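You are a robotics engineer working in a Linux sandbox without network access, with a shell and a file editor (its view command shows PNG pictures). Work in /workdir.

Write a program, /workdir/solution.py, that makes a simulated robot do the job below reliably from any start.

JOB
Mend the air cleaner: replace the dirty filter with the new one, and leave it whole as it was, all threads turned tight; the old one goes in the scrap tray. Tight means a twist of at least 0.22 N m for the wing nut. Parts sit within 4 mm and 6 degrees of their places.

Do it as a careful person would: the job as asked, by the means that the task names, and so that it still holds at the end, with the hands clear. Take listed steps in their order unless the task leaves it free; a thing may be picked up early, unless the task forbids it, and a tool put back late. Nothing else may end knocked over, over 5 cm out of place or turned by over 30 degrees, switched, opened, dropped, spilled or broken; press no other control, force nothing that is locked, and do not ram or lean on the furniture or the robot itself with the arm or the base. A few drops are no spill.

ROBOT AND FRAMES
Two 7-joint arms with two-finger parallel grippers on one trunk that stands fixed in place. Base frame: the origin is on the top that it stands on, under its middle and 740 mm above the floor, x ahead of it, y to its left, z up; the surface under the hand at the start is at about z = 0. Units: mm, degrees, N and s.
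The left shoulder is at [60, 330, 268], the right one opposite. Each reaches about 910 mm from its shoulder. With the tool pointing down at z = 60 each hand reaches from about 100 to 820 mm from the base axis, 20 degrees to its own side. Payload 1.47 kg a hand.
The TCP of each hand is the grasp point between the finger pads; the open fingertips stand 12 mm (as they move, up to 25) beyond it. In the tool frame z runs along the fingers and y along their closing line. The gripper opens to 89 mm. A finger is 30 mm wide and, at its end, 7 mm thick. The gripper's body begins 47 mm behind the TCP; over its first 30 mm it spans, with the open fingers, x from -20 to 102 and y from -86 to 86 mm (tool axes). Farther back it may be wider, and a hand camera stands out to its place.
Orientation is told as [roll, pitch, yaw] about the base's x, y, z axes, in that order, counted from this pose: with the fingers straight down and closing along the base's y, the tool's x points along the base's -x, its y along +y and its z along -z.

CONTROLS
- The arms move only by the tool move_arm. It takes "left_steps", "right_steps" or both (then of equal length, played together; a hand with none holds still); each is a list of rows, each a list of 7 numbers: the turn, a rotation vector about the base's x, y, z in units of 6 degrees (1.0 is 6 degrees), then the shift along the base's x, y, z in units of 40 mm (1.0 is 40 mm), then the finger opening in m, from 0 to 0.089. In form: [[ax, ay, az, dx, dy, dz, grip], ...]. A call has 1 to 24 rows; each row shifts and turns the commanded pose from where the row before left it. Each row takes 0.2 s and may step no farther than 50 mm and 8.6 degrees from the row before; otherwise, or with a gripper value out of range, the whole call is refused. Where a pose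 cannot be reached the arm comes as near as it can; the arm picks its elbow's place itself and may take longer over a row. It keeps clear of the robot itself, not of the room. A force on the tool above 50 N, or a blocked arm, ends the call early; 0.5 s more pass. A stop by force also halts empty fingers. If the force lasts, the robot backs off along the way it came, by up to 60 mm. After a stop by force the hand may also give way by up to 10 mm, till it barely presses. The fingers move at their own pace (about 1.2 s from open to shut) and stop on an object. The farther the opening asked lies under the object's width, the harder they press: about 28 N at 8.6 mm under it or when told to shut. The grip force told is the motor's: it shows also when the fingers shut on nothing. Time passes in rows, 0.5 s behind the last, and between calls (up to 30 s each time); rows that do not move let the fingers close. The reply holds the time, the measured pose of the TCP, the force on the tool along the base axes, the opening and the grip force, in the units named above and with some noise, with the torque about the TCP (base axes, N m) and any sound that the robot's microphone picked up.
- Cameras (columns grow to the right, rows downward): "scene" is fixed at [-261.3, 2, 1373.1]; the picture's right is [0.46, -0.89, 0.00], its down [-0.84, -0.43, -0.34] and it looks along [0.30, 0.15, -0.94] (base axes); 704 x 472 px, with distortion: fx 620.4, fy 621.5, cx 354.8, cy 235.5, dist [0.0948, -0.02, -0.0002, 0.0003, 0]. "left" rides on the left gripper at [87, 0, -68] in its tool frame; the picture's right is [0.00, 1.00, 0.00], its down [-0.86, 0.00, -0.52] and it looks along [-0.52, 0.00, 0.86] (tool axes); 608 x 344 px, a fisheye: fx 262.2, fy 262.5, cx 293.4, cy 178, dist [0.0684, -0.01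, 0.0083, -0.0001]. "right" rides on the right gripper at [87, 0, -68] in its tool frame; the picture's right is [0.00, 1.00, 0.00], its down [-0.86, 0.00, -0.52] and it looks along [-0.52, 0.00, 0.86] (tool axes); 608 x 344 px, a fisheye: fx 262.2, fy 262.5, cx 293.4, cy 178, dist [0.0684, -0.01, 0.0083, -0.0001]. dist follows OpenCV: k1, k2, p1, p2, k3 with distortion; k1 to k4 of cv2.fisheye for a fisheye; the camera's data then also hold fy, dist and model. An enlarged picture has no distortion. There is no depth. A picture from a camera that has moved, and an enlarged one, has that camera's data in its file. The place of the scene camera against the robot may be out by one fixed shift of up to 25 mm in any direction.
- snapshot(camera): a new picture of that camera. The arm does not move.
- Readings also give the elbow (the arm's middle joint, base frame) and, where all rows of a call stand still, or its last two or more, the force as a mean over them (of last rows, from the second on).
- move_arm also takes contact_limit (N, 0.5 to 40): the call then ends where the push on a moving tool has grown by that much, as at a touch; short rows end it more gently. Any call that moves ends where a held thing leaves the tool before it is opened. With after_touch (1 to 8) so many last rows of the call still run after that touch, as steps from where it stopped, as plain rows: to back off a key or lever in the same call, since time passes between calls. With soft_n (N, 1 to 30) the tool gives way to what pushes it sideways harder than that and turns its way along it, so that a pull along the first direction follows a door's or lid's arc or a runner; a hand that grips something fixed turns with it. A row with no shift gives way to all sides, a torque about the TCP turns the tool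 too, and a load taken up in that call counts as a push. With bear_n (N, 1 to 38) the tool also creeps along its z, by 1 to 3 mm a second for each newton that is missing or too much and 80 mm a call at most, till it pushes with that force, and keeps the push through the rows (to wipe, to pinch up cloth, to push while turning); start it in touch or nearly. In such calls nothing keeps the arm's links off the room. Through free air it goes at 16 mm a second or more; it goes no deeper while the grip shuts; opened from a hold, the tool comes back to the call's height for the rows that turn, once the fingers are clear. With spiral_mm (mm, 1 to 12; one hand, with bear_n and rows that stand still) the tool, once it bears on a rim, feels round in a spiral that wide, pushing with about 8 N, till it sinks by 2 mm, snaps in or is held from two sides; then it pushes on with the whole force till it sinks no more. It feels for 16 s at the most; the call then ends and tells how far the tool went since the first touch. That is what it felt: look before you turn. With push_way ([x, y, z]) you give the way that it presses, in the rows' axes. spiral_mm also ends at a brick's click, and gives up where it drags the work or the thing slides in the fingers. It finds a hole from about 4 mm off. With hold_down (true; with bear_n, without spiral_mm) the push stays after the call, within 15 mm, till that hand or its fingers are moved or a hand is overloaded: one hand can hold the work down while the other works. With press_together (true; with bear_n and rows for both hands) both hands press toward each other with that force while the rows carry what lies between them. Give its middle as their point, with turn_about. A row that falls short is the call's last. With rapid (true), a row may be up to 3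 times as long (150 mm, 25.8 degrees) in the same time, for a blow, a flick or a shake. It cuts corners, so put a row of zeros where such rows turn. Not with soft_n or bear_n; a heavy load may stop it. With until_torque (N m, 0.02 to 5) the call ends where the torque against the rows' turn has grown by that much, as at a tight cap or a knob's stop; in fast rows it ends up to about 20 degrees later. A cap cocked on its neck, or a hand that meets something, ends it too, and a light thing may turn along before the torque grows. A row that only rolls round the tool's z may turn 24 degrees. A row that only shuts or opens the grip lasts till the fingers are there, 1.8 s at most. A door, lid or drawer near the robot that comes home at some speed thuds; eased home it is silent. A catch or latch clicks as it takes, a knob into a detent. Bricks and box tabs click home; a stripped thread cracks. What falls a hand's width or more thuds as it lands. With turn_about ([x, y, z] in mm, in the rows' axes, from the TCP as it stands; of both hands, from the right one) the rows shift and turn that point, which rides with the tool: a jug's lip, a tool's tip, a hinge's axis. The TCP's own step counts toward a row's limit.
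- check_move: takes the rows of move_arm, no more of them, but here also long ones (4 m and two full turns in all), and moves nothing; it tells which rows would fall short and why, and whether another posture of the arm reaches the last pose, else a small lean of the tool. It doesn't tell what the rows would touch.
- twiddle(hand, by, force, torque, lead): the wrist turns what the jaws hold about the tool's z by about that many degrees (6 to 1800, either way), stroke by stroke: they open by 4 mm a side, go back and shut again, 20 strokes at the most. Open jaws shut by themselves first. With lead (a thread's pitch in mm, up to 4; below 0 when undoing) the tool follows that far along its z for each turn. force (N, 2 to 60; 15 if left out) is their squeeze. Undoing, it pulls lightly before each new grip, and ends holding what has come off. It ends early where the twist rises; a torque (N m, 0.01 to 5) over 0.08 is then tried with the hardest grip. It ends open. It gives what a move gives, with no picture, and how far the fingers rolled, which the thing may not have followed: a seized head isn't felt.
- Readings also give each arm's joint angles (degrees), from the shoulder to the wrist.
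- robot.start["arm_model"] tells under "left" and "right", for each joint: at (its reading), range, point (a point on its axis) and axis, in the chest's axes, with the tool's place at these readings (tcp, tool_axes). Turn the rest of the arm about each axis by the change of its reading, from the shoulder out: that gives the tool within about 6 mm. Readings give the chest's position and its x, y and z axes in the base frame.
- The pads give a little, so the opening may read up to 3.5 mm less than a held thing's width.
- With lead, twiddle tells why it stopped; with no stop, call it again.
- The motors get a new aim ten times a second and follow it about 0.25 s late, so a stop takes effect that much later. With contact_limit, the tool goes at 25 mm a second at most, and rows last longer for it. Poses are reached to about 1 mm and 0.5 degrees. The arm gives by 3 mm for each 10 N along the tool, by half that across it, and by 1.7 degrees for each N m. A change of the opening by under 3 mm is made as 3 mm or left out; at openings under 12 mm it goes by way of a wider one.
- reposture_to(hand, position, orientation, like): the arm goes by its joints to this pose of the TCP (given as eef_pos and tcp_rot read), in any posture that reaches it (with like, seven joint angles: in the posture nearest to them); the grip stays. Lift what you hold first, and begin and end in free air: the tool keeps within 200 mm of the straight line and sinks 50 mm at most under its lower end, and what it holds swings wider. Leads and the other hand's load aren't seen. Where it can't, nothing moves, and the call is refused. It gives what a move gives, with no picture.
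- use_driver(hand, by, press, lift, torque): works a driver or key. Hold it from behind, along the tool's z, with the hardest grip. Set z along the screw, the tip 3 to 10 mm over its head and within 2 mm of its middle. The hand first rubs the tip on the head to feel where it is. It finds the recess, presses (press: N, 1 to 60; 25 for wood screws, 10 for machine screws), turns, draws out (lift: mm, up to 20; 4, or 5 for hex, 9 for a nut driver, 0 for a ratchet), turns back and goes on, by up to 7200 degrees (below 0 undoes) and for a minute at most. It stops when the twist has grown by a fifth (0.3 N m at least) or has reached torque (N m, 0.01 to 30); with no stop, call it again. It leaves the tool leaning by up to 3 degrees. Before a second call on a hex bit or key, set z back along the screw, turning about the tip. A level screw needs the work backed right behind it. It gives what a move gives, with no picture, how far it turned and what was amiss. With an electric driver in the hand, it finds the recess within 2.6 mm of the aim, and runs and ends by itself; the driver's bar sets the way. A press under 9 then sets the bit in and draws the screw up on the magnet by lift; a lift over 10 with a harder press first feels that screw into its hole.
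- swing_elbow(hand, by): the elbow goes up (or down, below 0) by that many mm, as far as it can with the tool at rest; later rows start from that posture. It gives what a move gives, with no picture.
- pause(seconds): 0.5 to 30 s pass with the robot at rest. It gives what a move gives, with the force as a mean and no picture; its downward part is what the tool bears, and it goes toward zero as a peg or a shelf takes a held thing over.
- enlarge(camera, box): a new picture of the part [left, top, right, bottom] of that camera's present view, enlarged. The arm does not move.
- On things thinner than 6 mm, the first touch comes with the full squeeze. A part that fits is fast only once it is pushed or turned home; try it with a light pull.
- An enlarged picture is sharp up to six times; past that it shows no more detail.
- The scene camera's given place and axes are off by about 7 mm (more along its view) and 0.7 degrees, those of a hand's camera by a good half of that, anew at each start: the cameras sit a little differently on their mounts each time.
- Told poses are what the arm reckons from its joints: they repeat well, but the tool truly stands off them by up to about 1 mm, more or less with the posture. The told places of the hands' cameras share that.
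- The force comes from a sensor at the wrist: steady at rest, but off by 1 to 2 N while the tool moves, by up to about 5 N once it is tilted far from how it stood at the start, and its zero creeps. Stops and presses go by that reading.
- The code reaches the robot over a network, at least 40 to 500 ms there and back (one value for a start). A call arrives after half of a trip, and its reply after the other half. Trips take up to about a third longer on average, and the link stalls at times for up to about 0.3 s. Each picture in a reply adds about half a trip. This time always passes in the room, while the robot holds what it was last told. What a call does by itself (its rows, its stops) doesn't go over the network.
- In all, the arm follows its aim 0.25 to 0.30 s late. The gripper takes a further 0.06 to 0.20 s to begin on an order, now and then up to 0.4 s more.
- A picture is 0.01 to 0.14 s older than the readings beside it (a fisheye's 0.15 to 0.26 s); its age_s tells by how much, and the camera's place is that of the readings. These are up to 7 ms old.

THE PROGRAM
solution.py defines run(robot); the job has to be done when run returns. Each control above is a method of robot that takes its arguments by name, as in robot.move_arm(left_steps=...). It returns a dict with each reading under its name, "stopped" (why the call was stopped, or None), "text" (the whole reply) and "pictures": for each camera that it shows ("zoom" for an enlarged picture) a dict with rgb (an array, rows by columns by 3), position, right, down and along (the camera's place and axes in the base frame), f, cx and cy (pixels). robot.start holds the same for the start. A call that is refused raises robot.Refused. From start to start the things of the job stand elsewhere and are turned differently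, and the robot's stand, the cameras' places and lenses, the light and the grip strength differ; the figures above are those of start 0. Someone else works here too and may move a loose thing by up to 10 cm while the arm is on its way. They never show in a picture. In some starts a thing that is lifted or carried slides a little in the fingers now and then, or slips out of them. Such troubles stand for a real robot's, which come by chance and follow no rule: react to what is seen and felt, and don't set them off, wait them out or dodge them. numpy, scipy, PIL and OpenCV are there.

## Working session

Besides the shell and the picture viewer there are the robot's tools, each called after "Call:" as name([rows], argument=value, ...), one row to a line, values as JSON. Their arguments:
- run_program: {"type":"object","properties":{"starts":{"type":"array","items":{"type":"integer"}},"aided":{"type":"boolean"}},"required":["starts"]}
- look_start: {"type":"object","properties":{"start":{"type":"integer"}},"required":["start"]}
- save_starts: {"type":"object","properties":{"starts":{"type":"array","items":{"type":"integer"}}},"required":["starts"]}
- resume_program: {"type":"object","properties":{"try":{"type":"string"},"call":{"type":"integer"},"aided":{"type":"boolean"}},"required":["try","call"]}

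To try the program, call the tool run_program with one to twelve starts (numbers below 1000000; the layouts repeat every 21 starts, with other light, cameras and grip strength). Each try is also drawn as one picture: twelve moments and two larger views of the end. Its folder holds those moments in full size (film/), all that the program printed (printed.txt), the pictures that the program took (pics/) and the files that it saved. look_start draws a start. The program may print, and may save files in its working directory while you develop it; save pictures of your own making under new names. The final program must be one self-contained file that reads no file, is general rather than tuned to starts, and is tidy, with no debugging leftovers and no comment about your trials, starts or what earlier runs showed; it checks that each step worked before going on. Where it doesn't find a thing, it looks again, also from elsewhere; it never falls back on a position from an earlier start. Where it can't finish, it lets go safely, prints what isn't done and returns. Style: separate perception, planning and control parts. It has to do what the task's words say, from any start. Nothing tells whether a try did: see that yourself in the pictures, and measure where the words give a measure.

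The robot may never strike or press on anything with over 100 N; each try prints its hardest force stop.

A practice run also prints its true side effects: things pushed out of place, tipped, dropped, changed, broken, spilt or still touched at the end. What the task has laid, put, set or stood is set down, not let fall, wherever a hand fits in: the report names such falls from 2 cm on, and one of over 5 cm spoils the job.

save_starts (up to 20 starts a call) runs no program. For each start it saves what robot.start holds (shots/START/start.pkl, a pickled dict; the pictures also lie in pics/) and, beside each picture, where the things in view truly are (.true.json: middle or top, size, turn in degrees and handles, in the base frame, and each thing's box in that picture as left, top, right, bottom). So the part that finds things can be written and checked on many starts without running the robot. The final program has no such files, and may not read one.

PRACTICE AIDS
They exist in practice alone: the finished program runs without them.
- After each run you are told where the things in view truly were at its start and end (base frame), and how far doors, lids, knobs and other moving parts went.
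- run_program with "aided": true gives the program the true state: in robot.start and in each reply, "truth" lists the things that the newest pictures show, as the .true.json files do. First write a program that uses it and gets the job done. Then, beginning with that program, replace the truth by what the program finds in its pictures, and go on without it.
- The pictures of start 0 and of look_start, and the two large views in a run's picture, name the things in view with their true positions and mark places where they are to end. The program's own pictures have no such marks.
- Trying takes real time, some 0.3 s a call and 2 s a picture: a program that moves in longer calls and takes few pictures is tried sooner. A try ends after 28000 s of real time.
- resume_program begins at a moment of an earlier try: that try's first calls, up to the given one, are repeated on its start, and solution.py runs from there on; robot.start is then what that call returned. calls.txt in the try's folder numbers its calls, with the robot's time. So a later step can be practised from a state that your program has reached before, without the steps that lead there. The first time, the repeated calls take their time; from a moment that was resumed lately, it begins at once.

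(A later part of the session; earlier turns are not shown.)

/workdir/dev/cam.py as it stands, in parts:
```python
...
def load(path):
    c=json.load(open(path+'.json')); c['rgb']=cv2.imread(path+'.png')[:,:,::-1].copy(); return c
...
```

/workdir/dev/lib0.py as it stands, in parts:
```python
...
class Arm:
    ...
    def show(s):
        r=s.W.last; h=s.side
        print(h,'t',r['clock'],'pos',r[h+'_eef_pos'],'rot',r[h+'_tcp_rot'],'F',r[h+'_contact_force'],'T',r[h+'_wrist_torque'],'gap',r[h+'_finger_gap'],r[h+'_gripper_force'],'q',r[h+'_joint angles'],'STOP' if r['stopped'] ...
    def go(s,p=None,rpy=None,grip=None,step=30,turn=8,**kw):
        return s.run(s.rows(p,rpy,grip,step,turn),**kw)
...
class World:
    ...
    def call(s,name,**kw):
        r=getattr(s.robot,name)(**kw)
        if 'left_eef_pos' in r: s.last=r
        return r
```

View /workdir/dev/v.png

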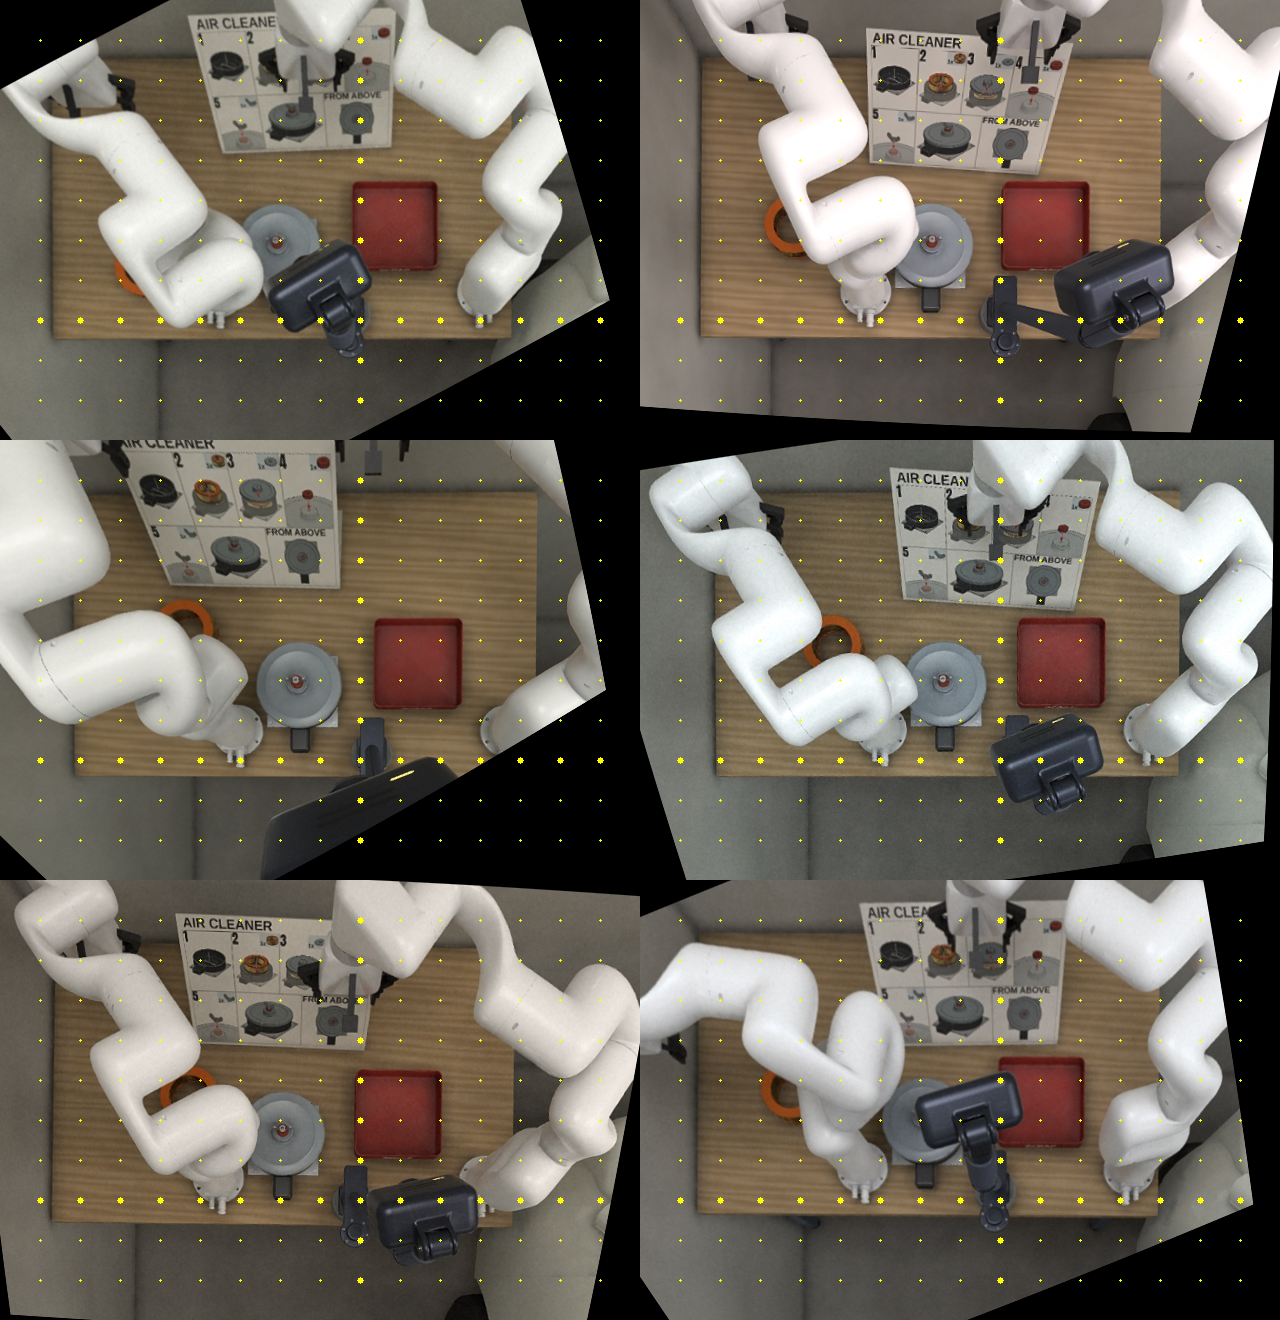

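```bash
cd /workdir; cat > dev/kin.py <<'E'
import numpy as np, pickle
from scipy.spatial.transform import Rotation as Rot
from scipy.optimize import least_squares
R0=np.diag([-1.,1.,-1.])
def rot_of(rpy): return Rot.from_euler('xyz',rpy,degrees=True).as_matrix()@R0
def rpy_of(R): return Rot.from_matrix(R@R0).as_euler('xyz',degrees=True)
S=pickle.load(open('/workdir/shots/0/start.pkl','rb'))
def fk(side,q,S=S):
    m=S['arm_model'][side]; R=np.eye(3); t=np.zeros(3); pts=[]
    for a,p,ax,v in zip(m['at'],m['point'],m['axis'],q):
        p=np.array(p); ax=np.array(ax)/np.linalg.norm(ax); pts.append(R@p+t)
        Rj=Rot.from_rotvec(ax*np.radians(v-a)).as_matrix()
        t=t+R@(p-Rj@p); R=R@Rj
    c=np.array(S['chest position'])
    return R@np.array(m['tcp'])+t+c, R@np.array(m['tool_axes']).T, np.array(pts)+c
def ik(side,p,rpy,like,w=(1,1,1,.1,.1,.1,.1)):
    Rt=rot_of(rpy); rg=np.array(S['arm_model'][side]['range'])
    def f(q):
        a,R,_=fk(side,q)
        return np.r_[a-p,np.degrees(Rot.from_matrix(R@Rt.T).as_rotvec())*5,0.01*np.array(w)*(q-like)]
    r=least_squares(f,np.clip(like,rg[:,0]+.1,rg[:,1]-.1),bounds=(rg[:,0],rg[:,1]))
    return r.x.round(1),np.linalg.norm(r.fun[:6]).round(2)
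if __name__=='__main__':
    np.set_printoptions(precision=1,suppress=True)
    a,R,pts=fk('right',[155.9,-27.6,-77.0,137.5,-34.2,53.9,-168.1]); print(a,rpy_of(R))
    for p,y,like in [((300,560,300),0,[-140,0,95,110,0,70,140]),((250,560,300),45,[-140,0,95,110,0,70,140]),((330,560,330),45,[-140,-10,95,110,0,70,140]),((200,600,300),60,[-120,0,60,110,0,70,140]),((330,580,330),45,[-100,10,60,110,0,70,140])]:
        q,e=ik('left',np.array(p),[0,0,y],np.array(like,float)); print(p,y,q,e); print(fk('left',q)[2][[2,3,4]])
    for y in (60,0,-90,-180):
        q,e=ik('right',np.array([157,170,110]),[0,0,y],np.array([79,10,0,110,0,60,-101-y],float)); print(y,q,e,fk('right',q)[2][[3,4]])
    for y in (0,-45,-90,-135,-180,90):
        q,e=ik('left',np.array([190,120,50]),[0,0,y],np.array([58,10,0,150,0,30,(-122+y+180)%360-180],float)); print(y,q,e,fk('left',q)[2][[3,4]])
E
python3 dev/kin.py
```

```text
[158.   60.2 139.4] [-0.3 -0.5 90.1]
(300, 560, 300) 0 [-158.2   47.5  134.4  129.7  -31.8   88.   168.4] 0.0
[[-140.7  410.2  465.8]
 [-103.7  435.8  492.9]
 [ 225.7  544.9  546.9]]
(250, 560, 300) 45 [-116.9  -56.3   42.2  134.    34.    93.4  137. ] 0.0
[[170.2 112.6 430.4]
 [191.9 147.8 462.8]
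 [247.4 484.2 546.7]]
(330, 560, 330) 45 [-117.   -48.9   49.8  120.8   35.2   94.6  149.2] 0.0
[[160.1 133.2 460.4]
 [185.8 171.3 486. ]
 [311.5 486.3 576.8]]
(200, 600, 300) 60 [-112.5  -45.1   35.1  134.7   24.1   85.2  151.7] 0.0
[[139.3 138.2 474.6]
 [155.7 177.8 505.1]
 [197.7 523.9 546.6]]
(330, 580, 330) 45 [-95.5 -30.5  40.3 120.7  19.3  83.9 163.5] 0.0
[[ 74.1 182.  520.3]
 [104.7 219.6 540.6]
 [293.5 513.4 576.7]]
60 [  79.    15.9    0.   117.4    0.    46.7 -161. ] 0.0 [[  84.9 -201.7  535.2]
 [ 142.6   95.2  356.8]]
0 [  79.    15.9    0.   117.4   -0.    46.7 -101. ] 0.0 [[  84.9 -201.7  535.2]
 [ 142.6   95.2  356.8]]
-90 [ 79.   15.9   0.  117.3  -0.   46.7 -11. ] 0.0 [[  84.9 -201.7  535.2]
 [ 142.6   95.6  357.3]]
-180 [ 79.   15.9   0.  117.3   0.   46.7  79. ] 0.0 [[  84.9 -201.7  535.2]
 [ 142.6   95.6  357.3]]
0 [  58.2  -22.3    0.1  173.3    0.1   29.  -121.8] 0.0 [[ 26.8 383.1 558.9]
 [149.9 184.3 296.9]]
-45 [  58.1  -22.3    0.1  173.3    0.1   29.  -166.8] 0.0 [[ 26.8 383.1 558.9]
 [150.1 184.5 296.9]]
-90 [ 58.1 -22.3   0.1 173.3   0.1  29.  148.2] 0.0 [[ 26.8 383.1 558.9]
 [150.1 184.5 296.9]]
-135 [ 58.1 -22.3   0.1 173.3   0.1  29.  103.2] 0.0 [[ 26.8 383.1 558.9]
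 [150.1 184.5 296.9]]
-180 [ 58.1 -22.3   0.1 173.3   0.1  29.   58.2] 0.0 [[ 26.8 383.1 558.9]
 [150.1 184.5 296.9]]
90 [ 58.1 -22.3   0.1 173.3   0.1  29.  -31.8] 0.0 [[ 26.8 383.1 558.9]
 [150.1 184.5 296.9]]
```

```bash
cd /workdir; cat >> dev/lib0.py <<'E'
import sys
def project(c,P):
    P=np.asarray(P,float); A=np.array([c['right'],c['down'],c['along']],float)
    q=(P-np.array(c['position']))@A.T
    z=np.maximum(q[...,2],1e-6); x=q[...,0]/z; y=q[...,1]/z
    m=c.get('model'); d=c.get('dist')
    if m=='fisheye':
        r=np.hypot(q[...,0],q[...,1]); th=np.arctan2(r,q[...,2]); t2=th*th
        s=th*(1+t2*(d[0]+t2*(d[1]+t2*(d[2]+t2*d[3]))))/np.maximum(r,1e-9); x=q[...,0]*s; y=q[...,1]*s
    return np.stack([c['cx']+c['f']*x,c['cy']+c.get('fy',c['f'])*y],-1)
FISH=dict(f=262.2,fy=262.5,cx=293.4,cy=178.,dist=[0.0684,-0.01,0.0083,-0.0001],model='fisheye')
def cam_of(arm):
    R=arm.R
    return dict(FISH,position=arm.pos+R@np.array([87,0,-68.]),right=R@np.array([0,1.,0]),down=R@np.array([-.8557,0,-.5175]),along=R@np.array([-.5175,0,.8557]))
def zoom(arm,P,half):
    c=cam_of(arm); u,v=project(c,P); h=max(half*262/np.linalg.norm(np.array(P)-c['position']),20)
    box=[int(max(0,u-h)),int(max(0,v-h)),int(min(607,u+h)),int(min(343,v+h))]
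    r=arm.W.robot.enlarge(camera=arm.side,box=box); print('zoom',box,r['text']); return r
def truth(r,*names):
    t=r.get('truth',[]); t=t['things'] if isinstance(t,dict) else t
    for x in t:
        if not names or any(n in x['name'] for n in names): print('   ',{k:v for k,v in x.items() if k!='box'})
def roll(arm,deg,dz=0,step=24,grip=None,**kw):
    n=int(np.ceil(abs(deg)/step)); g=arm.grip if grip is None else grip/1000
    return arm.run([[0,0,deg/n/6,0,0,dz/n/40,g]]*n,**kw)
def jaws(arm,mm): return arm.run([[0,0,0,0,0,0,mm/1000]])
E
cat > dev/e2.py <<'E'
def run(robot):
    W=World(robot); R=W.R; L=W.L
    L.go([437,625,330],[0,0,0])
    r=W.call('reposture_to',hand='left',position=[437,625,330],orientation=[0,0,38],like=[-130,0,92,100,0,80,142]); L.show(); print(r['text'][:300])
    R.go([280,0,330],[0,0,0])
    R.go([200,100,250],[0,0,-90])
    roll(R,-90,step=20)
    R.go([157,170,200],[0,0,-180])
    r=robot.snapshot(camera='right'); truth(r)
    R.go([157,170,140],[0,0,-180])
    zoom(R,[157,170,107],35)
    print(robot.check_move(right_steps=[[0,0,0,0,0,-40/40,0.06]]+[[0,0,-15/6,0,0,0,0.06]]*6+[[0,0,24/6,0,0,0,0.06]]*14)['text'])
    roll(R,-85); zoom(R,[157,170,107],35)
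    roll(R,175); zoom(R,[157,170,107],35)
    roll(R,90); zoom(R,[157,170,107],35)
    r=robot.snapshot(camera='scene')
    roll(R,-180)
    print(W.last['text'])
E
cat dev/lib0.py dev/e2.py > solution.py
```

```text
(no output)
```

Call:
run_program(starts=[0], aided=true)

```text
start 0: the program ran to its end; ended at 26 s after 18 calls; force stops 0; side effects: none; picture: runs/004_start0/film.png
truly, at the start (base frame, mm): new filter middle [114.0, 497.0, 25.0], turned -4.0 degrees; air cleaner lid middle [157.0, 170.0, 71.0], turned -90.0 degrees; sealing washer middle [157.0, 170.0, 91.0], turned -90.0 degrees; wing nut middle [157.0, 170.0, 107.0], turned -90.0 degrees; cleaner scrap top [217.0, -110.0, 4.0], turned -90.0 degrees; air cleaner leaflet middle [510.0, 110.0, 133.0], turned -88.0 degrees; scrap tray middle [217.0, -110.0, 20.0], turned -90.0 degrees
truly, at the end (base frame, mm): new filter middle [114.0, 497.0, 25.0], turned -4.0 degrees; air cleaner lid middle [157.0, 170.0, 71.0], turned -90.0 degrees; sealing washer middle [157.0, 170.0, 91.0], turned -90.0 degrees; wing nut middle [157.0, 170.0, 107.0], turned -90.0 degrees; cleaner scrap top [217.0, -110.0, 4.0], turned -90.0 degrees; scrap tray middle [217.0, -110.0, 20.0], turned -90.0 degrees; air cleaner leaflet middle [510.0, 110.0, 133.0], turned -88.0 degrees
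, 24.0], 'yaw': -90.0, 'tilt': 0, 'foot_top_z': [95.0, 119.0]}
    {'name': 'cleaner scrap', 'top': [217.0, -110.0, 4.0], 'size': [204.0, 204.0], 'yaw': -90.0}
    {'name': 'scrap tray', 'centre': [217.0, -110.0, 20.0], 'size': [210.0, 210.0, 40.0], 'yaw': -90.0, 'tilt': 0, 'foot_top_z': [0.0, 40.0]}
    {'name': 'air cleaner leaflet', 'centre': [510.0, 110.0, 133.0], 'size': [420.0, 193.0, 265.0], 'yaw': -88.0, 'tilt': 0, 'foot_top_z': [0.0, 265.0]}
right t 13.8 pos [169.3, 150.2, 212.5] rot [-0.1, 0.2, -179.8] F [-0.2, 0.0, 0.1] T [0.02, -0.03, 0.0] gap 88.7 0.2 q [46.8, 5.9, 31.5, 113.6, -3.8, 61.3, 79.8]   
zoom [222, 126, 313, 217] 6.50 times; it has an f, cx and cy of its own
every row is in reach
right t 17.2 pos [169.8, 150.2, 212.6] rot [-0.2, 0.4, 94.9] F [-0.3, 0.5, 0.0] T [-0.04, -0.06, 0.01] gap 88.7 0.1 q [9.1, 16.9, 74.1, 112.5, -18.4, 64.3, 175.9]   
zoom [263, 137, 352, 226] 6.69 times; it has an f, cx and cy of its own
right t 18.9 pos [168.2, 150.1, 212.5] rot [0.1, 0.3, 174.3] F [-0.4, 0.1, -0.1] T [0.0, -0.05, -0.02] gap 88.7 0.0 q [3.5, 28.6, 84.9, 111.8, -31.2, 68.8, 105.8]   
zoom [223, 127, 314, 218] 6.50 times; it has an f, cx and cy of its own
right t 20.0 pos [169.1, 149.7, 211.9] rot [0.1, 0.4, -168.0] F [0.1, -0.1, -0.2] T [0.02, 0.01, 0.0] gap 88.7 0.2 q [2.8, 34.3, 88.2, 111.5, -36.9, 71.4, 92.0]   
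zoom [217, 121, 309, 213] 6.40 times; it has an f, cx and cy of its own
right t 25.9 pos [169.2, 149.8, 212.2] rot [0.1, 0.1, 46.3] F [-0.2, 0.1, -0.1] T [-0.01, -0.04, -0.01] gap 88.7 0.1 q [150.3, 49.7, -95.4, 109.7, 50.3, 81.6, 175.4]   
clock: 25.9
left_eef_pos: [436.5, 625.3, 330.0]
left_tcp_rot: [-0.2, -0.2, 37.8]
left_contact_force: [0.0, 0.0, 0.1]
left_wrist_torque: [0.01, 0.0, 0.0]
left_finger_gap: 88.7
left_gripper_force: 0.1
left_joint angles: [-145.0, -47.2, 72.9, 97.2, 45.4, 97.3, 145.9]
left_elbow: [256.0, 253.9, 478.2]
right_eef_pos: [169.2, 149.8, 212.2]
right_tcp_rot: [0.1, 0.1, 46.3]
right_contact_force: [-0.2, 0.1, -0.1]
right_wrist_torque: [-0.01, -0.04, -0.01]
right_finger_gap: 88.7
right_gripper_force: 0.1
right_joint angles: [150.3, 49.7, -95.4, 109.7, 50.3, 81.6, 175.4]
right_elbow: [-105.0, -175.0, 461.0]
right hand out of reach, approached as far as the arm can: row 7 (row 7: the arm would meet the robot's body; short by 0.0 mm and 9.0 degrees)
right joints allow a turn about the tool's z of: [0.0, -120.0]
chest position: [-0.1, 0.0, 267.8]
chest axes: [[1.0, 0.0, 0.0], [0.0, 1.0, 0.0], [0.0, 0.0, 1.0]]
```

```bash
cd /workdir; head -c 3000 runs/004_start0/printed.txt
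```

```text
left t 2.3 pos [437.3, 625.1, 329.8] rot [-0.1, 0.1, -0.1] F [0.3, 0.1, 0.0] T [0.0, 0.03, -0.01] gap 88.7 0.0 q [-54.4, 0.0, 16.4, 100.2, 0.0, 79.9, 141.9]   
left t 4.9 pos [436.6, 625.5, 329.5] rot [-0.2, -0.1, 37.9] F [0.2, 0.0, 0.3] T [0.02, 0.02, -0.01] gap 88.7 0.1 q [-145.1, -47.3, 73.1, 97.2, 45.4, 97.4, 145.9]   
clock: 4.9
left_eef_pos: [436.6, 625.5, 329.5]
left_tcp_rot: [-0.2, -0.1, 37.9]
left_contact_force: [0.2, 0.0, 0.3]
left_wrist_torque: [0.02, 0.02, -0.01]
left_finger_gap: 88.7
left_gripper_force: 0.1
left_joint angles: [-145.1, -47.3, 73.1, 97.2, 45.4, 97.4, 145.9]
left_elbow: [257.1, 254.1, 477.9]
right t 6.6 pos [280.1, -0.5, 329.3] rot [0.1, -0.1, 0.0] F [-0.1, -0.1, -0.2] T [0.02, -0.02, -0.01] gap 88.7 0.1 q [49.9, -16.2, 5.5, 117.0, 1.5, 79.1, -125.1]   
right t 9.7 pos [199.7, 101.1, 251.2] rot [-0.1, -0.1, -90.2] F [-0.2, 0.0, 0.1] T [0.01, -0.03, -0.01] gap 88.7 0.1 q [47.4, -4.2, 23.9, 117.3, 1.9, 66.7, -19.3]   
right t 11.4 pos [199.8, 100.9, 250.4] rot [-0.1, -0.1, 179.8] F [-0.1, 0.0, 0.1] T [0.01, -0.02, -0.01] gap 88.7 0.1 q [43.3, -4.5, 27.8, 117.7, 2.4, 66.3, 70.3]   
right t 12.7 pos [169.1, 149.6, 214.7] rot [0.0, 0.2, -179.8] F [-0.2, 0.1, 0.1] T [0.0, -0.03, 0.0] gap 88.7 0.0 q [46.8, 5.7, 31.5, 113.3, -3.7, 61.8, 79.8]   
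    {'name': 'new filter', 'centre': [114.0, 497.0, 25.0], 'size': [138.0, 138.0, 50.0], 'yaw': -4.0, 'tilt': 0, 'foot_top_z': [0.0, 50.0]}
    {'name': 'air cleaner lid', 'centre': [157.0, 170.0, 71.0], 'size': [199.0, 199.0, 31.0], 'yaw': -90.0, 'tilt': 0, 'foot_top_z': [55.0, 86.0]}
    {'name': 'sealing washer', 'centre': [157.0, 170.0, 91.0], 'size': [26.0, 26.0, 9.0], 'yaw': -90.0, 'tilt': 0, 'foot_top_z': [86.0, 95.0]}
    {'name': 'wing nut', 'centre': [157.0, 170.0, 107.0], 'size': [46.0, 14.0, 24.0], 'yaw': -90.0, 'tilt': 0, 'foot_top_z': [95.0, 119.0]}
    {'name': 'cleaner scrap', 'top': [217.0, -110.0, 4.0], 'size': [204.0, 204.0], 'yaw': -90.0}
    {'name': 'scrap tray', 'centre': [217.0, -110.0, 20.0], 'size': [210.0, 210.0, 40.0], 'yaw': -90.0, 'tilt': 0, 'foot_top_z': [0.0, 40.0]}
    {'name': 'air cleaner leaflet', 'centre': [510.0, 110.0, 133.0], 'size': [420.0, 193.0, 265.0], 'yaw': -88.0, 'tilt': 0, 'foot_top_z': [0.0, 265.0]}
right t 13.8 pos [169.3, 150.2, 212.5] rot [-0.1, 0.2, -179.8] F [-0.2, 0.0, 0.1] T [0.02, -0.03, 0.0] gap 88.7 0.2 q [46.8, 5.9, 31.5, 113.6, -3.8, 61.3, 79.8]   
zoom [222, 126, 313, 217] 6.50 times; it has an f, cx and cy of its own
every row is in reach
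right t 17.2 pos [169.8, 150.2, 212.6] rot [-0.2, 0.4, 94.9] F [-0.3, 0.5, 0.0] T [-0.04, -0.06, 0.01] gap 88.7 0.1 q [9.1, 16.9, 74.1, 112.5, -18.4, 64.3, 175.9]   
zoom [263, 137, 352, 226] 6.69 times; it has an f, cx and cy of its own
right t 18.9 pos [168.2, 150.1, 212.5] rot [0.1, 0.3, 174.3] F [-0.4, 0.1, -0.1] T [0.0, -0.05, -0.02] gap 88.7 0.0 q [3.5, 28.6, 84.9, 111.8, -31.2, 68.8, 105.8]   
zoom [223, 127, 314, 218] 6.50 times; it has an f, cx and cy of its own
right t 20.0 pos [1
```

View /workdir/runs/004_start0/film.png

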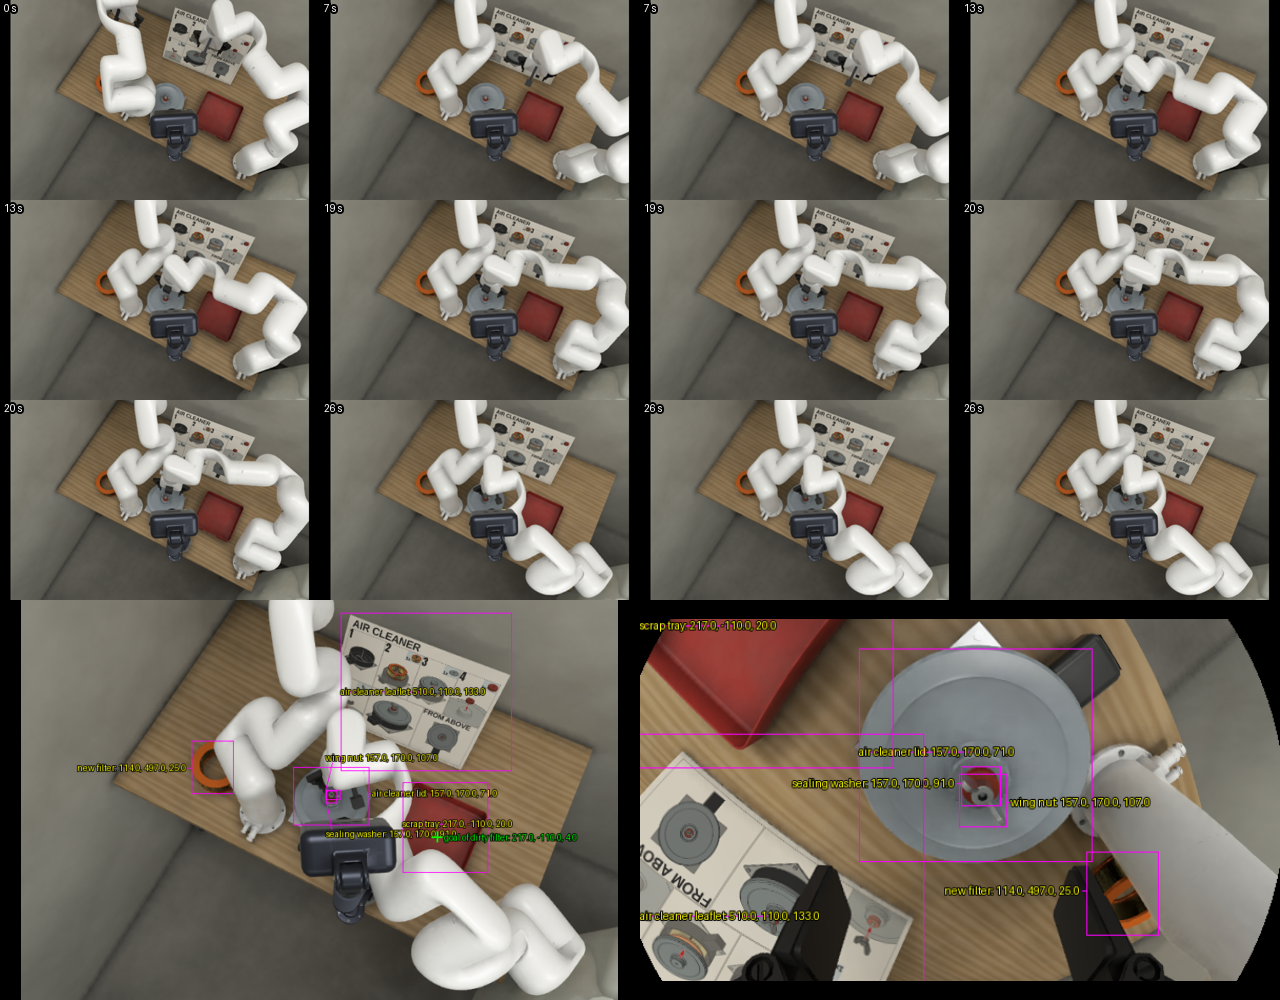

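```bash
cd /workdir; cat >> dev/lib0.py <<'E'
def chk(arm,*poses,grip=60):
    rows=[]; p=arm.pos; R=arm.R
    for P,rpy in poses:
        Rn=rot_of(rpy); rv=np.degrees(Rot.from_matrix(Rn@R.T).as_rotvec())
        rows.append([*map(float,rv/6),*map(float,(np.array(P)-p)/40),grip/1000]); p=np.array(P,float); R=Rn
    t=arm.W.robot.check_move(**{arm.side+'_steps':rows})['text']
    print('  chk',poses[-1],'->',t.replace('\n',' ')[:260])
def repos(arm,p,rpy,like=None):
    try:
        kw={} if like is None else dict(like=[float(v) for v in like])
        r=arm.W.call('reposture_to',hand=arm.side,position=[float(v) for v in p],orientation=[float(v) for v in rpy],**kw); arm.show(); print('   elbow',r[arm.side+'_elbow'])
    except arm.W.robot.Refused as e: print('refused',e)
E
cat > dev/e3.py <<'E'
def probe(R):
    for y in (0,-90,-170):
        for z in (250,100):
            chk(R,((230,60,z),[0,0,y]),((157,170,z),[0,0,y]))
def run(robot):
    W=World(robot); R=W.R; L=W.L
    R.go([280,0,330],[0,0,0])
    L.go([520,620,330],[0,0,0]); probe(R)
    L.go([300,650,330],[0,0,60]); probe(R)
    L.go([100,680,450],[0,0,80]); probe(R)
    L.go([520,620,330],[0,0,30])
    repos(L,[520,620,330],[0,0,30],[148,-15,170,90,0,90,170]); probe(R)
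    robot.snapshot(camera='scene')
    repos(L,[520,620,330],[0,0,30],[-100,30,80,90,-30,90,170]); probe(R)
    robot.snapshot(camera='scene')
    R.go([300,-250,330],[0,0,0])
    L.go([400,300,330],[0,0,0])
    for y in (0,90,180,-90):
        chk(L,((300,150,330),[0,0,y/2]),((157,170,250),[0,0,y]),((157,170,100),[0,0,y]))
E
cat dev/lib0.py dev/e3.py > solution.py
```

```text
(no output)
```

Call:
run_program(starts=[0], aided=true)

```text
start 0: the program ran to its end; ended at 25 s after 45 calls; force stops 0; side effects: none; picture: runs/005_start0/film.png
truly, at the start (base frame, mm): new filter middle [114.0, 497.0, 25.0], turned -4.0 degrees; air cleaner lid middle [157.0, 170.0, 71.0], turned -90.0 degrees; sealing washer middle [157.0, 170.0, 91.0], turned -90.0 degrees; wing nut middle [157.0, 170.0, 107.0], turned -90.0 degrees; cleaner scrap top [217.0, -110.0, 4.0], turned -90.0 degrees; air cleaner leaflet middle [510.0, 110.0, 133.0], turned -88.0 degrees; scrap tray middle [217.0, -110.0, 20.0], turned -90.0 degrees
truly, at the end (base frame, mm): new filter middle [114.0, 497.0, 25.0], turned -4.0 degrees; air cleaner lid middle [157.0, 170.0, 71.0], turned -90.0 degrees; sealing washer middle [157.0, 170.0, 91.0], turned -90.0 degrees; wing nut middle [157.0, 170.0, 107.0], turned -90.0 degrees; cleaner scrap top [217.0, -110.0, 4.0], turned -90.0 degrees; air cleaner leaflet middle [510.0, 110.0, 133.0], turned -88.0 degrees; scrap tray middle [217.0, -110.0, 20.0], turned -90.0 degrees
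 [0, 0, 0]) -> every row is in reach
  chk ((157, 170, 100), [0, 0, 0]) -> every row is in reach
  chk ((157, 170, 250), [0, 0, -90]) -> right hand would fall short: row 2 (row 2: the arm would meet the other arm; short by 14.0 mm and 0.0 degrees; no clear posture reaches the last pose from here; it does with the tool turned by [0.0, 15.0, 0.0] degrees about the base axes)
  chk ((157, 170, 100), [0, 0, -90]) -> every row is in reach
  chk ((157, 170, 250), [0, 0, -170]) -> every row is in reach
  chk ((157, 170, 100), [0, 0, -170]) -> every row is in reach
left t 17.4 pos [519.8, 620.4, 329.7] rot [-0.1, -0.1, 30.0] F [0.2, -0.1, -0.1] T [0.02, 0.02, 0.0] gap 88.7 0.1 q [-157.2, -32.1, 102.5, 82.2, 31.4, 90.0, 157.6]   
   elbow [231.9, 313.1, 510.0]
  chk ((157, 170, 250), [0, 0, 0]) -> every row is in reach
  chk ((157, 170, 100), [0, 0, 0]) -> every row is in reach
  chk ((157, 170, 250), [0, 0, -90]) -> right hand would fall short: row 2 (row 2: the arm would meet the other arm; short by 15.0 mm and 0.0 degrees; no clear posture reaches the last pose from here; it does with the tool turned by [0.0, 15.0, 0.0] degrees about the base axes)
  chk ((157, 170, 100), [0, 0, -90]) -> every row is in reach
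  chk ((157, 170, 250), [0, 0, -170]) -> every row is in reach
  chk ((157, 170, 100), [0, 0, -170]) -> every row is in reach
right t 20.9 pos [299.4, -250.0, 330.1] rot [0.2, 0.1, 0.0] F [-0.2, 0.0, 0.0] T [0.01, -0.02, -0.01] gap 88.7 0.1 q [40.5, -46.7, -13.9, 136.8, -9.9, 89.0, -149.0]   
left t 24.0 pos [399.2, 299.6, 330.4] rot [0.1, 0.1, 0.3] F [0.0, -0.1, 0.0] T [0.01, 0.0, 0.0] gap 88.7 0.0 q [-71.3, -52.2, 47.9, 122.7, 36.0, 96.6, 147.9]   
  chk ((157, 170, 100), [0, 0, 0]) -> left hand would fall short: row 3 (row 3: the arm would meet the robot's body; short by 120.0 mm and 0.0 degrees; another posture of the arm reaches the last pose)
  chk ((157, 170, 100), [0, 0, 90]) -> left hand would fall short: row 2, 3 (row 2: the arm would meet the robot's body; short by 149.0 mm and 41.0 degrees; another posture of the arm reaches the last pose)
  chk ((157, 170, 100), [0, 0, 180]) -> left hand would fall short: row 1, 2, 3 (row 1: the arm would meet the robot's body; short by 62.0 mm and 30.0 degrees; another posture of the arm reaches the last pose)
  chk ((157, 170, 100), [0, 0, -90]) -> left hand would fall short: row 3 (row 3: the arm would meet the robot's body; short by 19.0 mm and 0.0 degrees; another posture of the arm reaches the last pose)
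```

```bash
cd /workdir; cat runs/005_start0/printed.txt | sed 's/right hand would fall short//; s/F \[.*gap/gap/'
```

```text
right t 1.7 pos [280.2, -0.7, 329.3] rot [0.1, -0.1, 0.0] gap 88.7 0.1 q [49.9, -16.3, 5.5, 117.0, 1.5, 79.1, -125.1]   
left t 4.3 pos [520.1, 620.3, 330.1] rot [0.0, 0.1, -0.1] gap 88.7 0.1 q [-50.4, 14.2, 21.6, 83.5, -5.2, 83.4, 151.2]   
  chk ((157, 170, 250), [0, 0, 0]) -> : row 2 (row 2: the arm would meet the other arm; short by 23.0 mm and 0.0 degrees; no clear posture reaches the last pose from here; it does with the tool turned by [21.0, 21.0, 0.0] degrees about the base axes)
  chk ((157, 170, 100), [0, 0, 0]) -> every row is in reach
  chk ((157, 170, 250), [0, 0, -90]) -> : row 2 (row 2: the arm would meet the other arm; short by 43.0 mm and 0.0 degrees; no clear posture reaches the last pose from here; it does with the tool turned by [21.0, 21.0, 0.0] degrees about the base axes)
  chk ((157, 170, 100), [0, 0, -90]) -> every row is in reach
  chk ((157, 170, 250), [0, 0, -170]) -> : row 2 (row 2: the arm would meet the other arm; short by 26.0 mm and 0.0 degrees; no clear posture reaches the last pose from here; it does with the tool turned by [30.0, 5.0, 0.0] degrees about the base axes)
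  chk ((157, 170, 100), [0, 0, -170]) -> every row is in reach
left t 7.5 pos [299.8, 649.4, 329.1] rot [-0.1, -0.1, 60.0] gap 88.7 0.0 q [-99.2, -20.8, 38.3, 116.1, 13.0, 80.6, 175.2]   
  chk ((157, 170, 250), [0, 0, 0]) -> : row 2 (row 2: the arm would meet the other arm; short by 15.0 mm and 0.0 degrees; no clear posture reaches the last pose from here; it does with the tool turned by [0.0, 15.0, 0.0] degrees about the base axes)
  chk ((157, 170, 100), [0, 0, 0]) -> every row is in reach
  chk ((157, 170, 250), [0, 0, -90]) -> : row 2 (row 2: the arm would meet the other arm; short by 41.0 mm and 0.0 degrees; no clear posture reaches the last pose from here; it does with the tool turned by [0.0, 30.0, 0.0] degrees about the base axes)
  chk ((157, 170, 100), [0, 0, -90]) -> every row is in reach
  chk ((157, 170, 250), [0, 0, -170]) -> : row 2 (row 2: the arm would meet the other arm; short by 15.0 mm and 0.0 degrees; no clear posture reaches the last pose from here; it does with the tool turned by [30.0, 5.0, 0.0] degrees about the base axes)
  chk ((157, 170, 100), [0, 0, -170]) -> every row is in reach
left t 10.6 pos [99.0, 680.4, 451.2] rot [0.3, -0.1, 80.2] gap 88.7 0.0 q [-109.8, -21.0, 19.1, 99.3, 6.5, 100.3, 169.4]   
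  chk ((157, 170, 250), [0, 0, 0]) -> every row is in reach
  chk ((157, 170, 100), [0, 0, 0]) -> every row is in reach
  chk ((157, 170, 250), [0, 0, -90]) -> : row 2 (row 2: the arm would meet the other arm; short by 32.0 mm and 0.0 degrees; no clear posture reaches the last pose from here; it does with the tool turned by [0.0, 30.0, 0.0] degrees about the base axes)
  chk ((157, 170, 100), [0, 0, -90]) -> every row is in reach
  chk ((157, 170, 250), [0, 0, -170]) -> every row is in reach
  chk ((157, 170, 100), [0, 0, -170]) -> every row is in reach
left t 15.2 pos [520.8, 620.7, 329.3] rot [0.1, 0.5, 30.0] gap 88.7 0.1 q [-158.8, -31.5, 104.9, 81.2, 30.1, 90.3, 158.4]   
refused it found no way there; nothing moved
  chk ((157, 170, 250), [0, 0, 0]) -> every row is in reach
  chk ((157, 170, 100), [0, 0, 0]) -> every row is in reach
  chk ((157, 170, 250), [0, 0, -90]) -> : row 2 (row 2: the arm would meet the other arm; short by 14.0 mm and 0.0 degrees; no clear posture reaches the last pose from here; it does with the tool turned by [0.0, 15.0, 0.0] degrees about the base axes)
  chk ((157, 170, 100), [0, 0, -90]) -> every row is in reach
  chk ((157, 170, 250), [0, 0, -170]) -> every row is in reach
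  chk ((157, 170, 100), [0, 0, -170]) -> every row is in reach
left t 17.4 pos [519.8, 620.4, 329.7] rot [-0.1, -0.1, 30.0] gap 88.7 0.1 q [-157.2, -32.1, 102.5, 82.2, 31.4, 90.0, 157.6]   
   elbow [231.9, 313.1, 510.0]
  chk ((157, 170, 250), [0, 0, 0]) -> every row is in reach
  chk ((157, 170, 100), [0, 0, 0]) -> every row is in reach
  chk ((157, 170, 250), [0, 0, -90]) -> : row 2 (row 2: the arm would meet the other arm; short by 15.0 mm and 0.0 degrees; no clear posture reaches the last pose from here; it does with the tool turned by [0.0, 15.0, 0.0] degrees about the base axes)
  chk ((157, 170, 100), [0, 0, -90]) -> every row is in reach
  chk ((157, 170, 250), [0, 0, -170]) -> every row is in reach
  chk ((157, 170, 100), [0, 0, -170]) -> every row is in reach
right t 20.9 pos [299.4, -250.0, 330.1] rot [0.2, 0.1, 0.0] gap 88.7 0.1 q [40.5, -46.7, -13.9, 136.8, -9.9, 89.0, -149.0]   
left t 24.0 pos [399.2, 299.6, 330.4] rot [0.1, 0.1, 0.3] gap 88.7 0.0 q [-71.3, -52.2, 47.9, 122.7, 36.0, 96.6, 147.9]   
  chk ((157, 170, 100), [0, 0, 0]) -> left hand would fall short: row 3 (row 3: the arm would meet the robot's body; short by 120.0 mm and 0.0 degrees; another posture of the arm reaches the last pose)
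  chk ((157, 170, 100), [0, 0, 90]) -> left hand would fall short: row 2, 3 (row 2: the arm would meet the robot's body; short by 149.0 mm and 41.0 degrees; another posture of the arm reaches the last pose)
  chk ((157, 170, 100), [0, 0, 180]) -> left hand would fall short: row 1, 2, 3 (row 1: the arm would meet the robot's body; short by 62.0 mm and 30.0 degrees; another posture of the arm reaches the last pose)
  chk ((157, 170, 100), [0, 0, -90]) -> left hand would fall short: row 3 (row 3: the arm would meet the robot's body; short by 19.0 mm and 0.0 degrees; another posture of the arm reaches the last pose)
```

```bash
cd /workdir; cat > dev/e4.py <<'E'
import re
def reach(arm,rows):
    t=arm.W.robot.check_move(**{arm.side+'_steps':rows})['text']
    return t
def probe(R):
    for y in (50,0,-45,-90,-135,-180,-225,-260):
        out=[]
        for z in (100,140,180,220):
            p=R.pos
            rows=[[0,0,y/6,*((np.array([230,60,z])-p)/40),0.06],[0,0,0,-73/40,110/40,0,0.06]]
            t=reach(R,[[float(v) for v in r] for r in rows]); m=re.search(r'meet (.*?); short by ([\d.]+)',t)
            out.append('ok' if 'every' in t else (m.group(1)[4:9]+m.group(2) if m else t[:80]))
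        print('  yaw',y,out)
def run(robot):
    W=World(robot); R=W.R; L=W.L
    R.go([280,0,330],[0,0,0])
    L.go([300,580,500],[0,0,45]); L.go([60,630,600],[0,0,90]); probe(R)
    robot.snapshot(camera='left')
    L.go([-200,590,500],[0,0,135]); probe(R)
    robot.snapshot(camera='scene')
    robot.snapshot(camera='left')
E
cat dev/lib0.py dev/e4.py > solution.py
```

```text
(no output)
```

Call:
run_program(starts=[0], aided=true)

```text
start 0: the program ran to its end; ended at 19 s after 71 calls; force stops 0; side effects: none; picture: runs/006_start0/film.png
truly, at the start (base frame, mm): new filter middle [114.0, 497.0, 25.0], turned -4.0 degrees; air cleaner lid middle [157.0, 170.0, 71.0], turned -90.0 degrees; sealing washer middle [157.0, 170.0, 91.0], turned -90.0 degrees; wing nut middle [157.0, 170.0, 107.0], turned -90.0 degrees; cleaner scrap top [217.0, -110.0, 4.0], turned -90.0 degrees; air cleaner leaflet middle [510.0, 110.0, 133.0], turned -88.0 degrees; scrap tray middle [217.0, -110.0, 20.0], turned -90.0 degrees
truly, at the end (base frame, mm): new filter middle [114.0, 497.0, 25.0], turned -4.0 degrees; air cleaner lid middle [157.0, 170.0, 71.0], turned -90.0 degrees; sealing washer middle [157.0, 170.0, 91.0], turned -90.0 degrees; wing nut middle [157.0, 170.0, 107.0], turned -90.0 degrees; cleaner scrap top [217.0, -110.0, 4.0], turned -90.0 degrees; scrap tray middle [217.0, -110.0, 20.0], turned -90.0 degrees; air cleaner leaflet middle [510.0, 110.0, 133.0], turned -88.0 degrees
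right t 1.7 pos [280.2, -0.7, 329.3] rot [0.1, -0.1, 0.0] F [0.0, 0.2, 0.1] T [-0.03, 0.0, -0.01] gap 88.7 0.1 q [49.9, -16.3, 5.5, 117.0, 1.5, 79.1, -125.1]   
left t 3.8 pos [300.3, 580.8, 500.6] rot [-0.1, 0.2, 45.0] F [0.0, -0.1, 0.0] T [0.02, 0.0, 0.0] gap 88.7 0.1 q [-66.1, -16.2, 14.5, 86.8, 4.3, 109.1, 174.3]   
left t 6.2 pos [59.7, 629.3, 599.8] rot [0.0, -0.3, 89.9] F [0.0, 0.0, 0.4] T [0.0, 0.0, 0.01] gap 88.7 0.1 q [-120.7, -9.0, 23.2, 57.7, 4.7, 130.2, 175.2]   
  yaw 50 ['ok', 'ok', 'ok', 'ok']
  yaw 0 ['ok', 'ok', 'ok', 'ok']
  yaw -45 ['ok', 'ok', 'ok', 'ok']
  yaw -90 ['ok', 'ok', 'ok', 'ok']
  yaw -135 ['ok', 'ok', 'ok', 'ok']
  yaw -180 ['ok', 'ok', 'ok', 'ok']
  yaw -225 ['ok', 'ok', 'ok', 'ok']
  yaw -260 ['ok', 'ok', 'ok', 'ok']
left t 13.9 pos [-199.9, 590.4, 499.4] rot [0.1, 0.3, 135.0] F [0.1, 0.2, 0.1] T [-0.02, 0.01, 0.01] gap 88.7 0.0 q [-161.8, -12.7, 21.1, 83.3, 4.7, 108.8, 175.3]   
  yaw 50 ['ok', 'ok', 'ok', 'ok']
  yaw 0 ['ok', 'ok', 'ok', 'ok']
  yaw -45 ['ok', 'ok', 'ok', 'ok']
  yaw -90 ['ok', 'ok', 'ok', 'ok']
  yaw -135 ['ok', 'ok', 'ok', 'ok']
  yaw -180 ['ok', 'ok', 'ok', 'ok']
  yaw -225 ['ok', 'ok', 'ok', 'ok']
  yaw -260 ['ok', 'ok', 'ok', 'ok']
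```

```bash
cd /workdir; cat > dev/e5.py <<'E'
def run(robot):
    W=World(robot); R=W.R; L=W.L
    R.go([280,0,330],[0,0,0])
    L.go([300,580,500],[0,0,20]); L.go([0,620,600],[0,0,60])
    R.go([230,60,200],[0,0,-90])
    R.go([157,170,150],[0,0,-90])
    N=[157,170,107]
    zoom(R,N,35)
    roll(R,90); zoom(R,N,35)
    roll(R,-180); zoom(R,N,35)
    roll(R,-85); zoom(R,N,35)
    R.go([157,170,150],[0,0,-180])
    R.go([157,170,125],[0,0,-270+5])
    R.go([157,170,125],[0,0,-180],grip=60)
    zoom(R,N,35)
    R.go([157,170,116],[0,0,-180])
    zoom(R,N,35)
    robot.snapshot(camera='right')
    print(W.last['text'])
E
cat dev/lib0.py dev/e5.py > solution.py
```

```text
(no output)
```

Call:
run_program(starts=[0], aided=true)

```text
start 0: the program ran to its end; ended at 28 s after 19 calls; force stops 0; side effects: none; picture: runs/007_start0/film.png
truly, at the start (base frame, mm): new filter middle [114.0, 497.0, 25.0], turned -4.0 degrees; air cleaner lid middle [157.0, 170.0, 71.0], turned -90.0 degrees; sealing washer middle [157.0, 170.0, 91.0], turned -90.0 degrees; wing nut middle [157.0, 170.0, 107.0], turned -90.0 degrees; cleaner scrap top [217.0, -110.0, 4.0], turned -90.0 degrees; air cleaner leaflet middle [510.0, 110.0, 133.0], turned -88.0 degrees; scrap tray middle [217.0, -110.0, 20.0], turned -90.0 degrees
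truly, at the end (base frame, mm): new filter middle [114.0, 497.0, 25.0], turned -4.0 degrees; air cleaner lid middle [157.0, 170.0, 71.0], turned -90.0 degrees; sealing washer middle [157.0, 170.0, 91.0], turned -90.0 degrees; wing nut middle [157.0, 170.0, 107.0], turned -90.0 degrees; cleaner scrap top [217.0, -110.0, 4.0], turned -90.0 degrees; scrap tray middle [217.0, -110.0, 20.0], turned -90.0 degrees; air cleaner leaflet middle [510.0, 110.0, 133.0], turned -88.0 degrees
s [167.4, 153.6, 157.6] rot [-0.2, 0.1, -89.8] F [-0.2, -0.1, 0.0] T [0.03, -0.03, -0.01] gap 88.7 0.0 q [50.7, 10.4, 27.9, 117.8, -5.8, 53.1, -8.5]   
zoom [207, 109, 340, 242] 4.37 times; it has an f, cx and cy of its own
right t 13.2 pos [167.5, 153.4, 157.5] rot [0.0, 0.2, 0.6] F [-0.1, 0.0, -0.2] T [0.01, -0.02, -0.01] gap 88.7 0.1 q [41.5, 11.7, 37.6, 117.6, -8.6, 53.5, -97.0]   
zoom [259, 121, 388, 250] 4.48 times; it has an f, cx and cy of its own
right t 15.7 pos [168.0, 153.7, 158.2] rot [-0.2, 0.0, -179.9] F [-0.3, 0.2, 0.1] T [-0.02, -0.05, 0.0] gap 88.7 0.1 q [56.6, 9.9, 21.7, 117.8, -4.5, 52.9, 80.6]   
zoom [206, 156, 325, 274] 4.81 times; it has an f, cx and cy of its own
right t 17.4 pos [168.2, 153.0, 158.3] rot [-0.2, 0.0, 95.3] F [-0.1, 0.0, -0.1] T [0.01, -0.02, 0.0] gap 88.7 0.1 q [62.7, 9.5, 15.4, 117.7, -3.4, 53.1, 164.6]   
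zoom [252, 167, 367, 282] 4.98 times; it has an f, cx and cy of its own
right t 20.5 pos [156.7, 170.5, 148.8] rot [0.0, 0.1, -179.8] F [-0.2, 0.0, 0.1] T [0.02, -0.04, -0.01] gap 88.7 0.1 q [59.7, 13.3, 20.6, 114.9, -6.0, 52.7, 83.2]   
right t 23.4 pos [157.2, 170.0, 124.3] rot [0.1, 0.2, 94.6] F [-0.1, 0.0, -0.1] T [0.0, -0.01, 0.0] gap 88.7 0.0 q [68.4, 15.0, 11.1, 116.3, -3.7, 49.2, 167.0]   
right t 26.4 pos [156.5, 170.3, 125.5] rot [-0.1, -0.1, -179.9] F [-0.2, 0.0, -0.2] T [0.02, -0.02, -0.01] gap 60.0 0.0 q [58.2, 15.5, 22.0, 116.5, -7.4, 49.2, 84.2]   
zoom [219, 166, 369, 316] 3.66 times; it has an f, cx and cy of its own
right t 27.5 pos [157.3, 169.5, 115.9] rot [-0.1, -0.1, 179.9] F [-0.2, -0.1, 0.0] T [0.03, -0.02, 0.0] gap 60.0 0.0 q [58.3, 16.4, 21.7, 117.1, -7.9, 47.8, 84.6]   
zoom [213, 179, 371, 337] 3.37 times; it has an f, cx and cy of its own
clock: 27.5
left_eef_pos: [0.3, 619.2, 600.3]
left_tcp_rot: [0.4, 0.1, 59.8]
left_contact_force: [0.1, -0.1, -0.2]
left_wrist_torque: [0.02, 0.02, 0.0]
left_finger_gap: 88.7
left_gripper_force: 0.0
left_joint angles: [-75.4, -9.3, -19.4, 58.0, -4.6, 130.5, 142.3]
left_elbow: [44.0, 336.0, 564.8]
right_eef_pos: [157.3, 169.5, 115.9]
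right_tcp_rot: [-0.1, -0.1, 179.9]
right_contact_force: [-0.2, -0.1, 0.0]
right_wrist_torque: [0.03, -0.02, 0.0]
right_finger_gap: 60.0
right_gripper_force: 0.0
right_joint angles: [58.3, 16.4, 21.7, 117.1, -7.9, 47.8, 84.6]
right_elbow: [111.0, -210.0, 535.0]
right joints allow a turn about the tool's z of: [90.0, -290.0]
chest position: [-0.1, 0.0, 267.8]
chest axes: [[1.0, 0.0, 0.0], [0.0, 1.0, 0.0], [0.0, 0.0, 1.0]]
```

```bash
cd /workdir; cat > dev/m.py <<'E'
import sys,glob,cv2,numpy as np,os
# montage: m.py run pattern-or-numbers... 
run=sys.argv[1]
d=sorted(glob.glob(f'/workdir/runs/{run}*'))[-1] if not os.path.isdir(run) else run
fs=sorted(glob.glob(d+'/pics/*.png'),key=lambda f:int(os.path.basename(f).split('_')[0]))
args=sys.argv[2:]; W=400; cols=3
for a in list(args):
    if a.startswith('w='): W=int(a[2:]); args.remove(a)
    if a.startswith('c='): cols=int(a[2:]); args.remove(a)
sel=[]
for a in args:
    if a.isdigit(): sel+=[f for f in fs if int(os.path.basename(f).split('_')[0])==int(a)]
    elif '-' in a and a.replace('-','').isdigit():
        lo,hi=map(int,a.split('-')); sel+=[f for f in fs if lo<=int(os.path.basename(f).split('_')[0])<=hi]
    else: sel+=[f for f in fs if a in f]
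if not args: sel=[f for f in fs if '000_' not in f]
ims=[]
for f in sel:
    im=cv2.imread(f); h,w=im.shape[:2]; im=cv2.resize(im,(W,int(h*W/w)),interpolation=cv2.INTER_AREA)
    cv2.putText(im,os.path.basename(f)[:-4],(4,16),0,.55,(0,255,255),1); ims.append(im)
rows=[]
for i in range(0,len(ims),cols):
    r=ims[i:i+cols]; H=max(x.shape[0] for x in r)
    r=[np.pad(x,((0,H-x.shape[0]),(0,0),(0,0))) for x in r]+[np.zeros((H,W,3),np.uint8)]*(cols-len(r)); rows.append(np.hstack(r))
cv2.imwrite('/workdir/dev/v.png',np.vstack(rows)); print(d,len(ims))
E
python3 dev/m.py 007; cat runs/007*/calls.txt | tail -3
```

```text
/workdir/runs/007_start0 7
17 27.5 s move_arm
18 27.6 s enlarge
19 27.8 s snapshot
```

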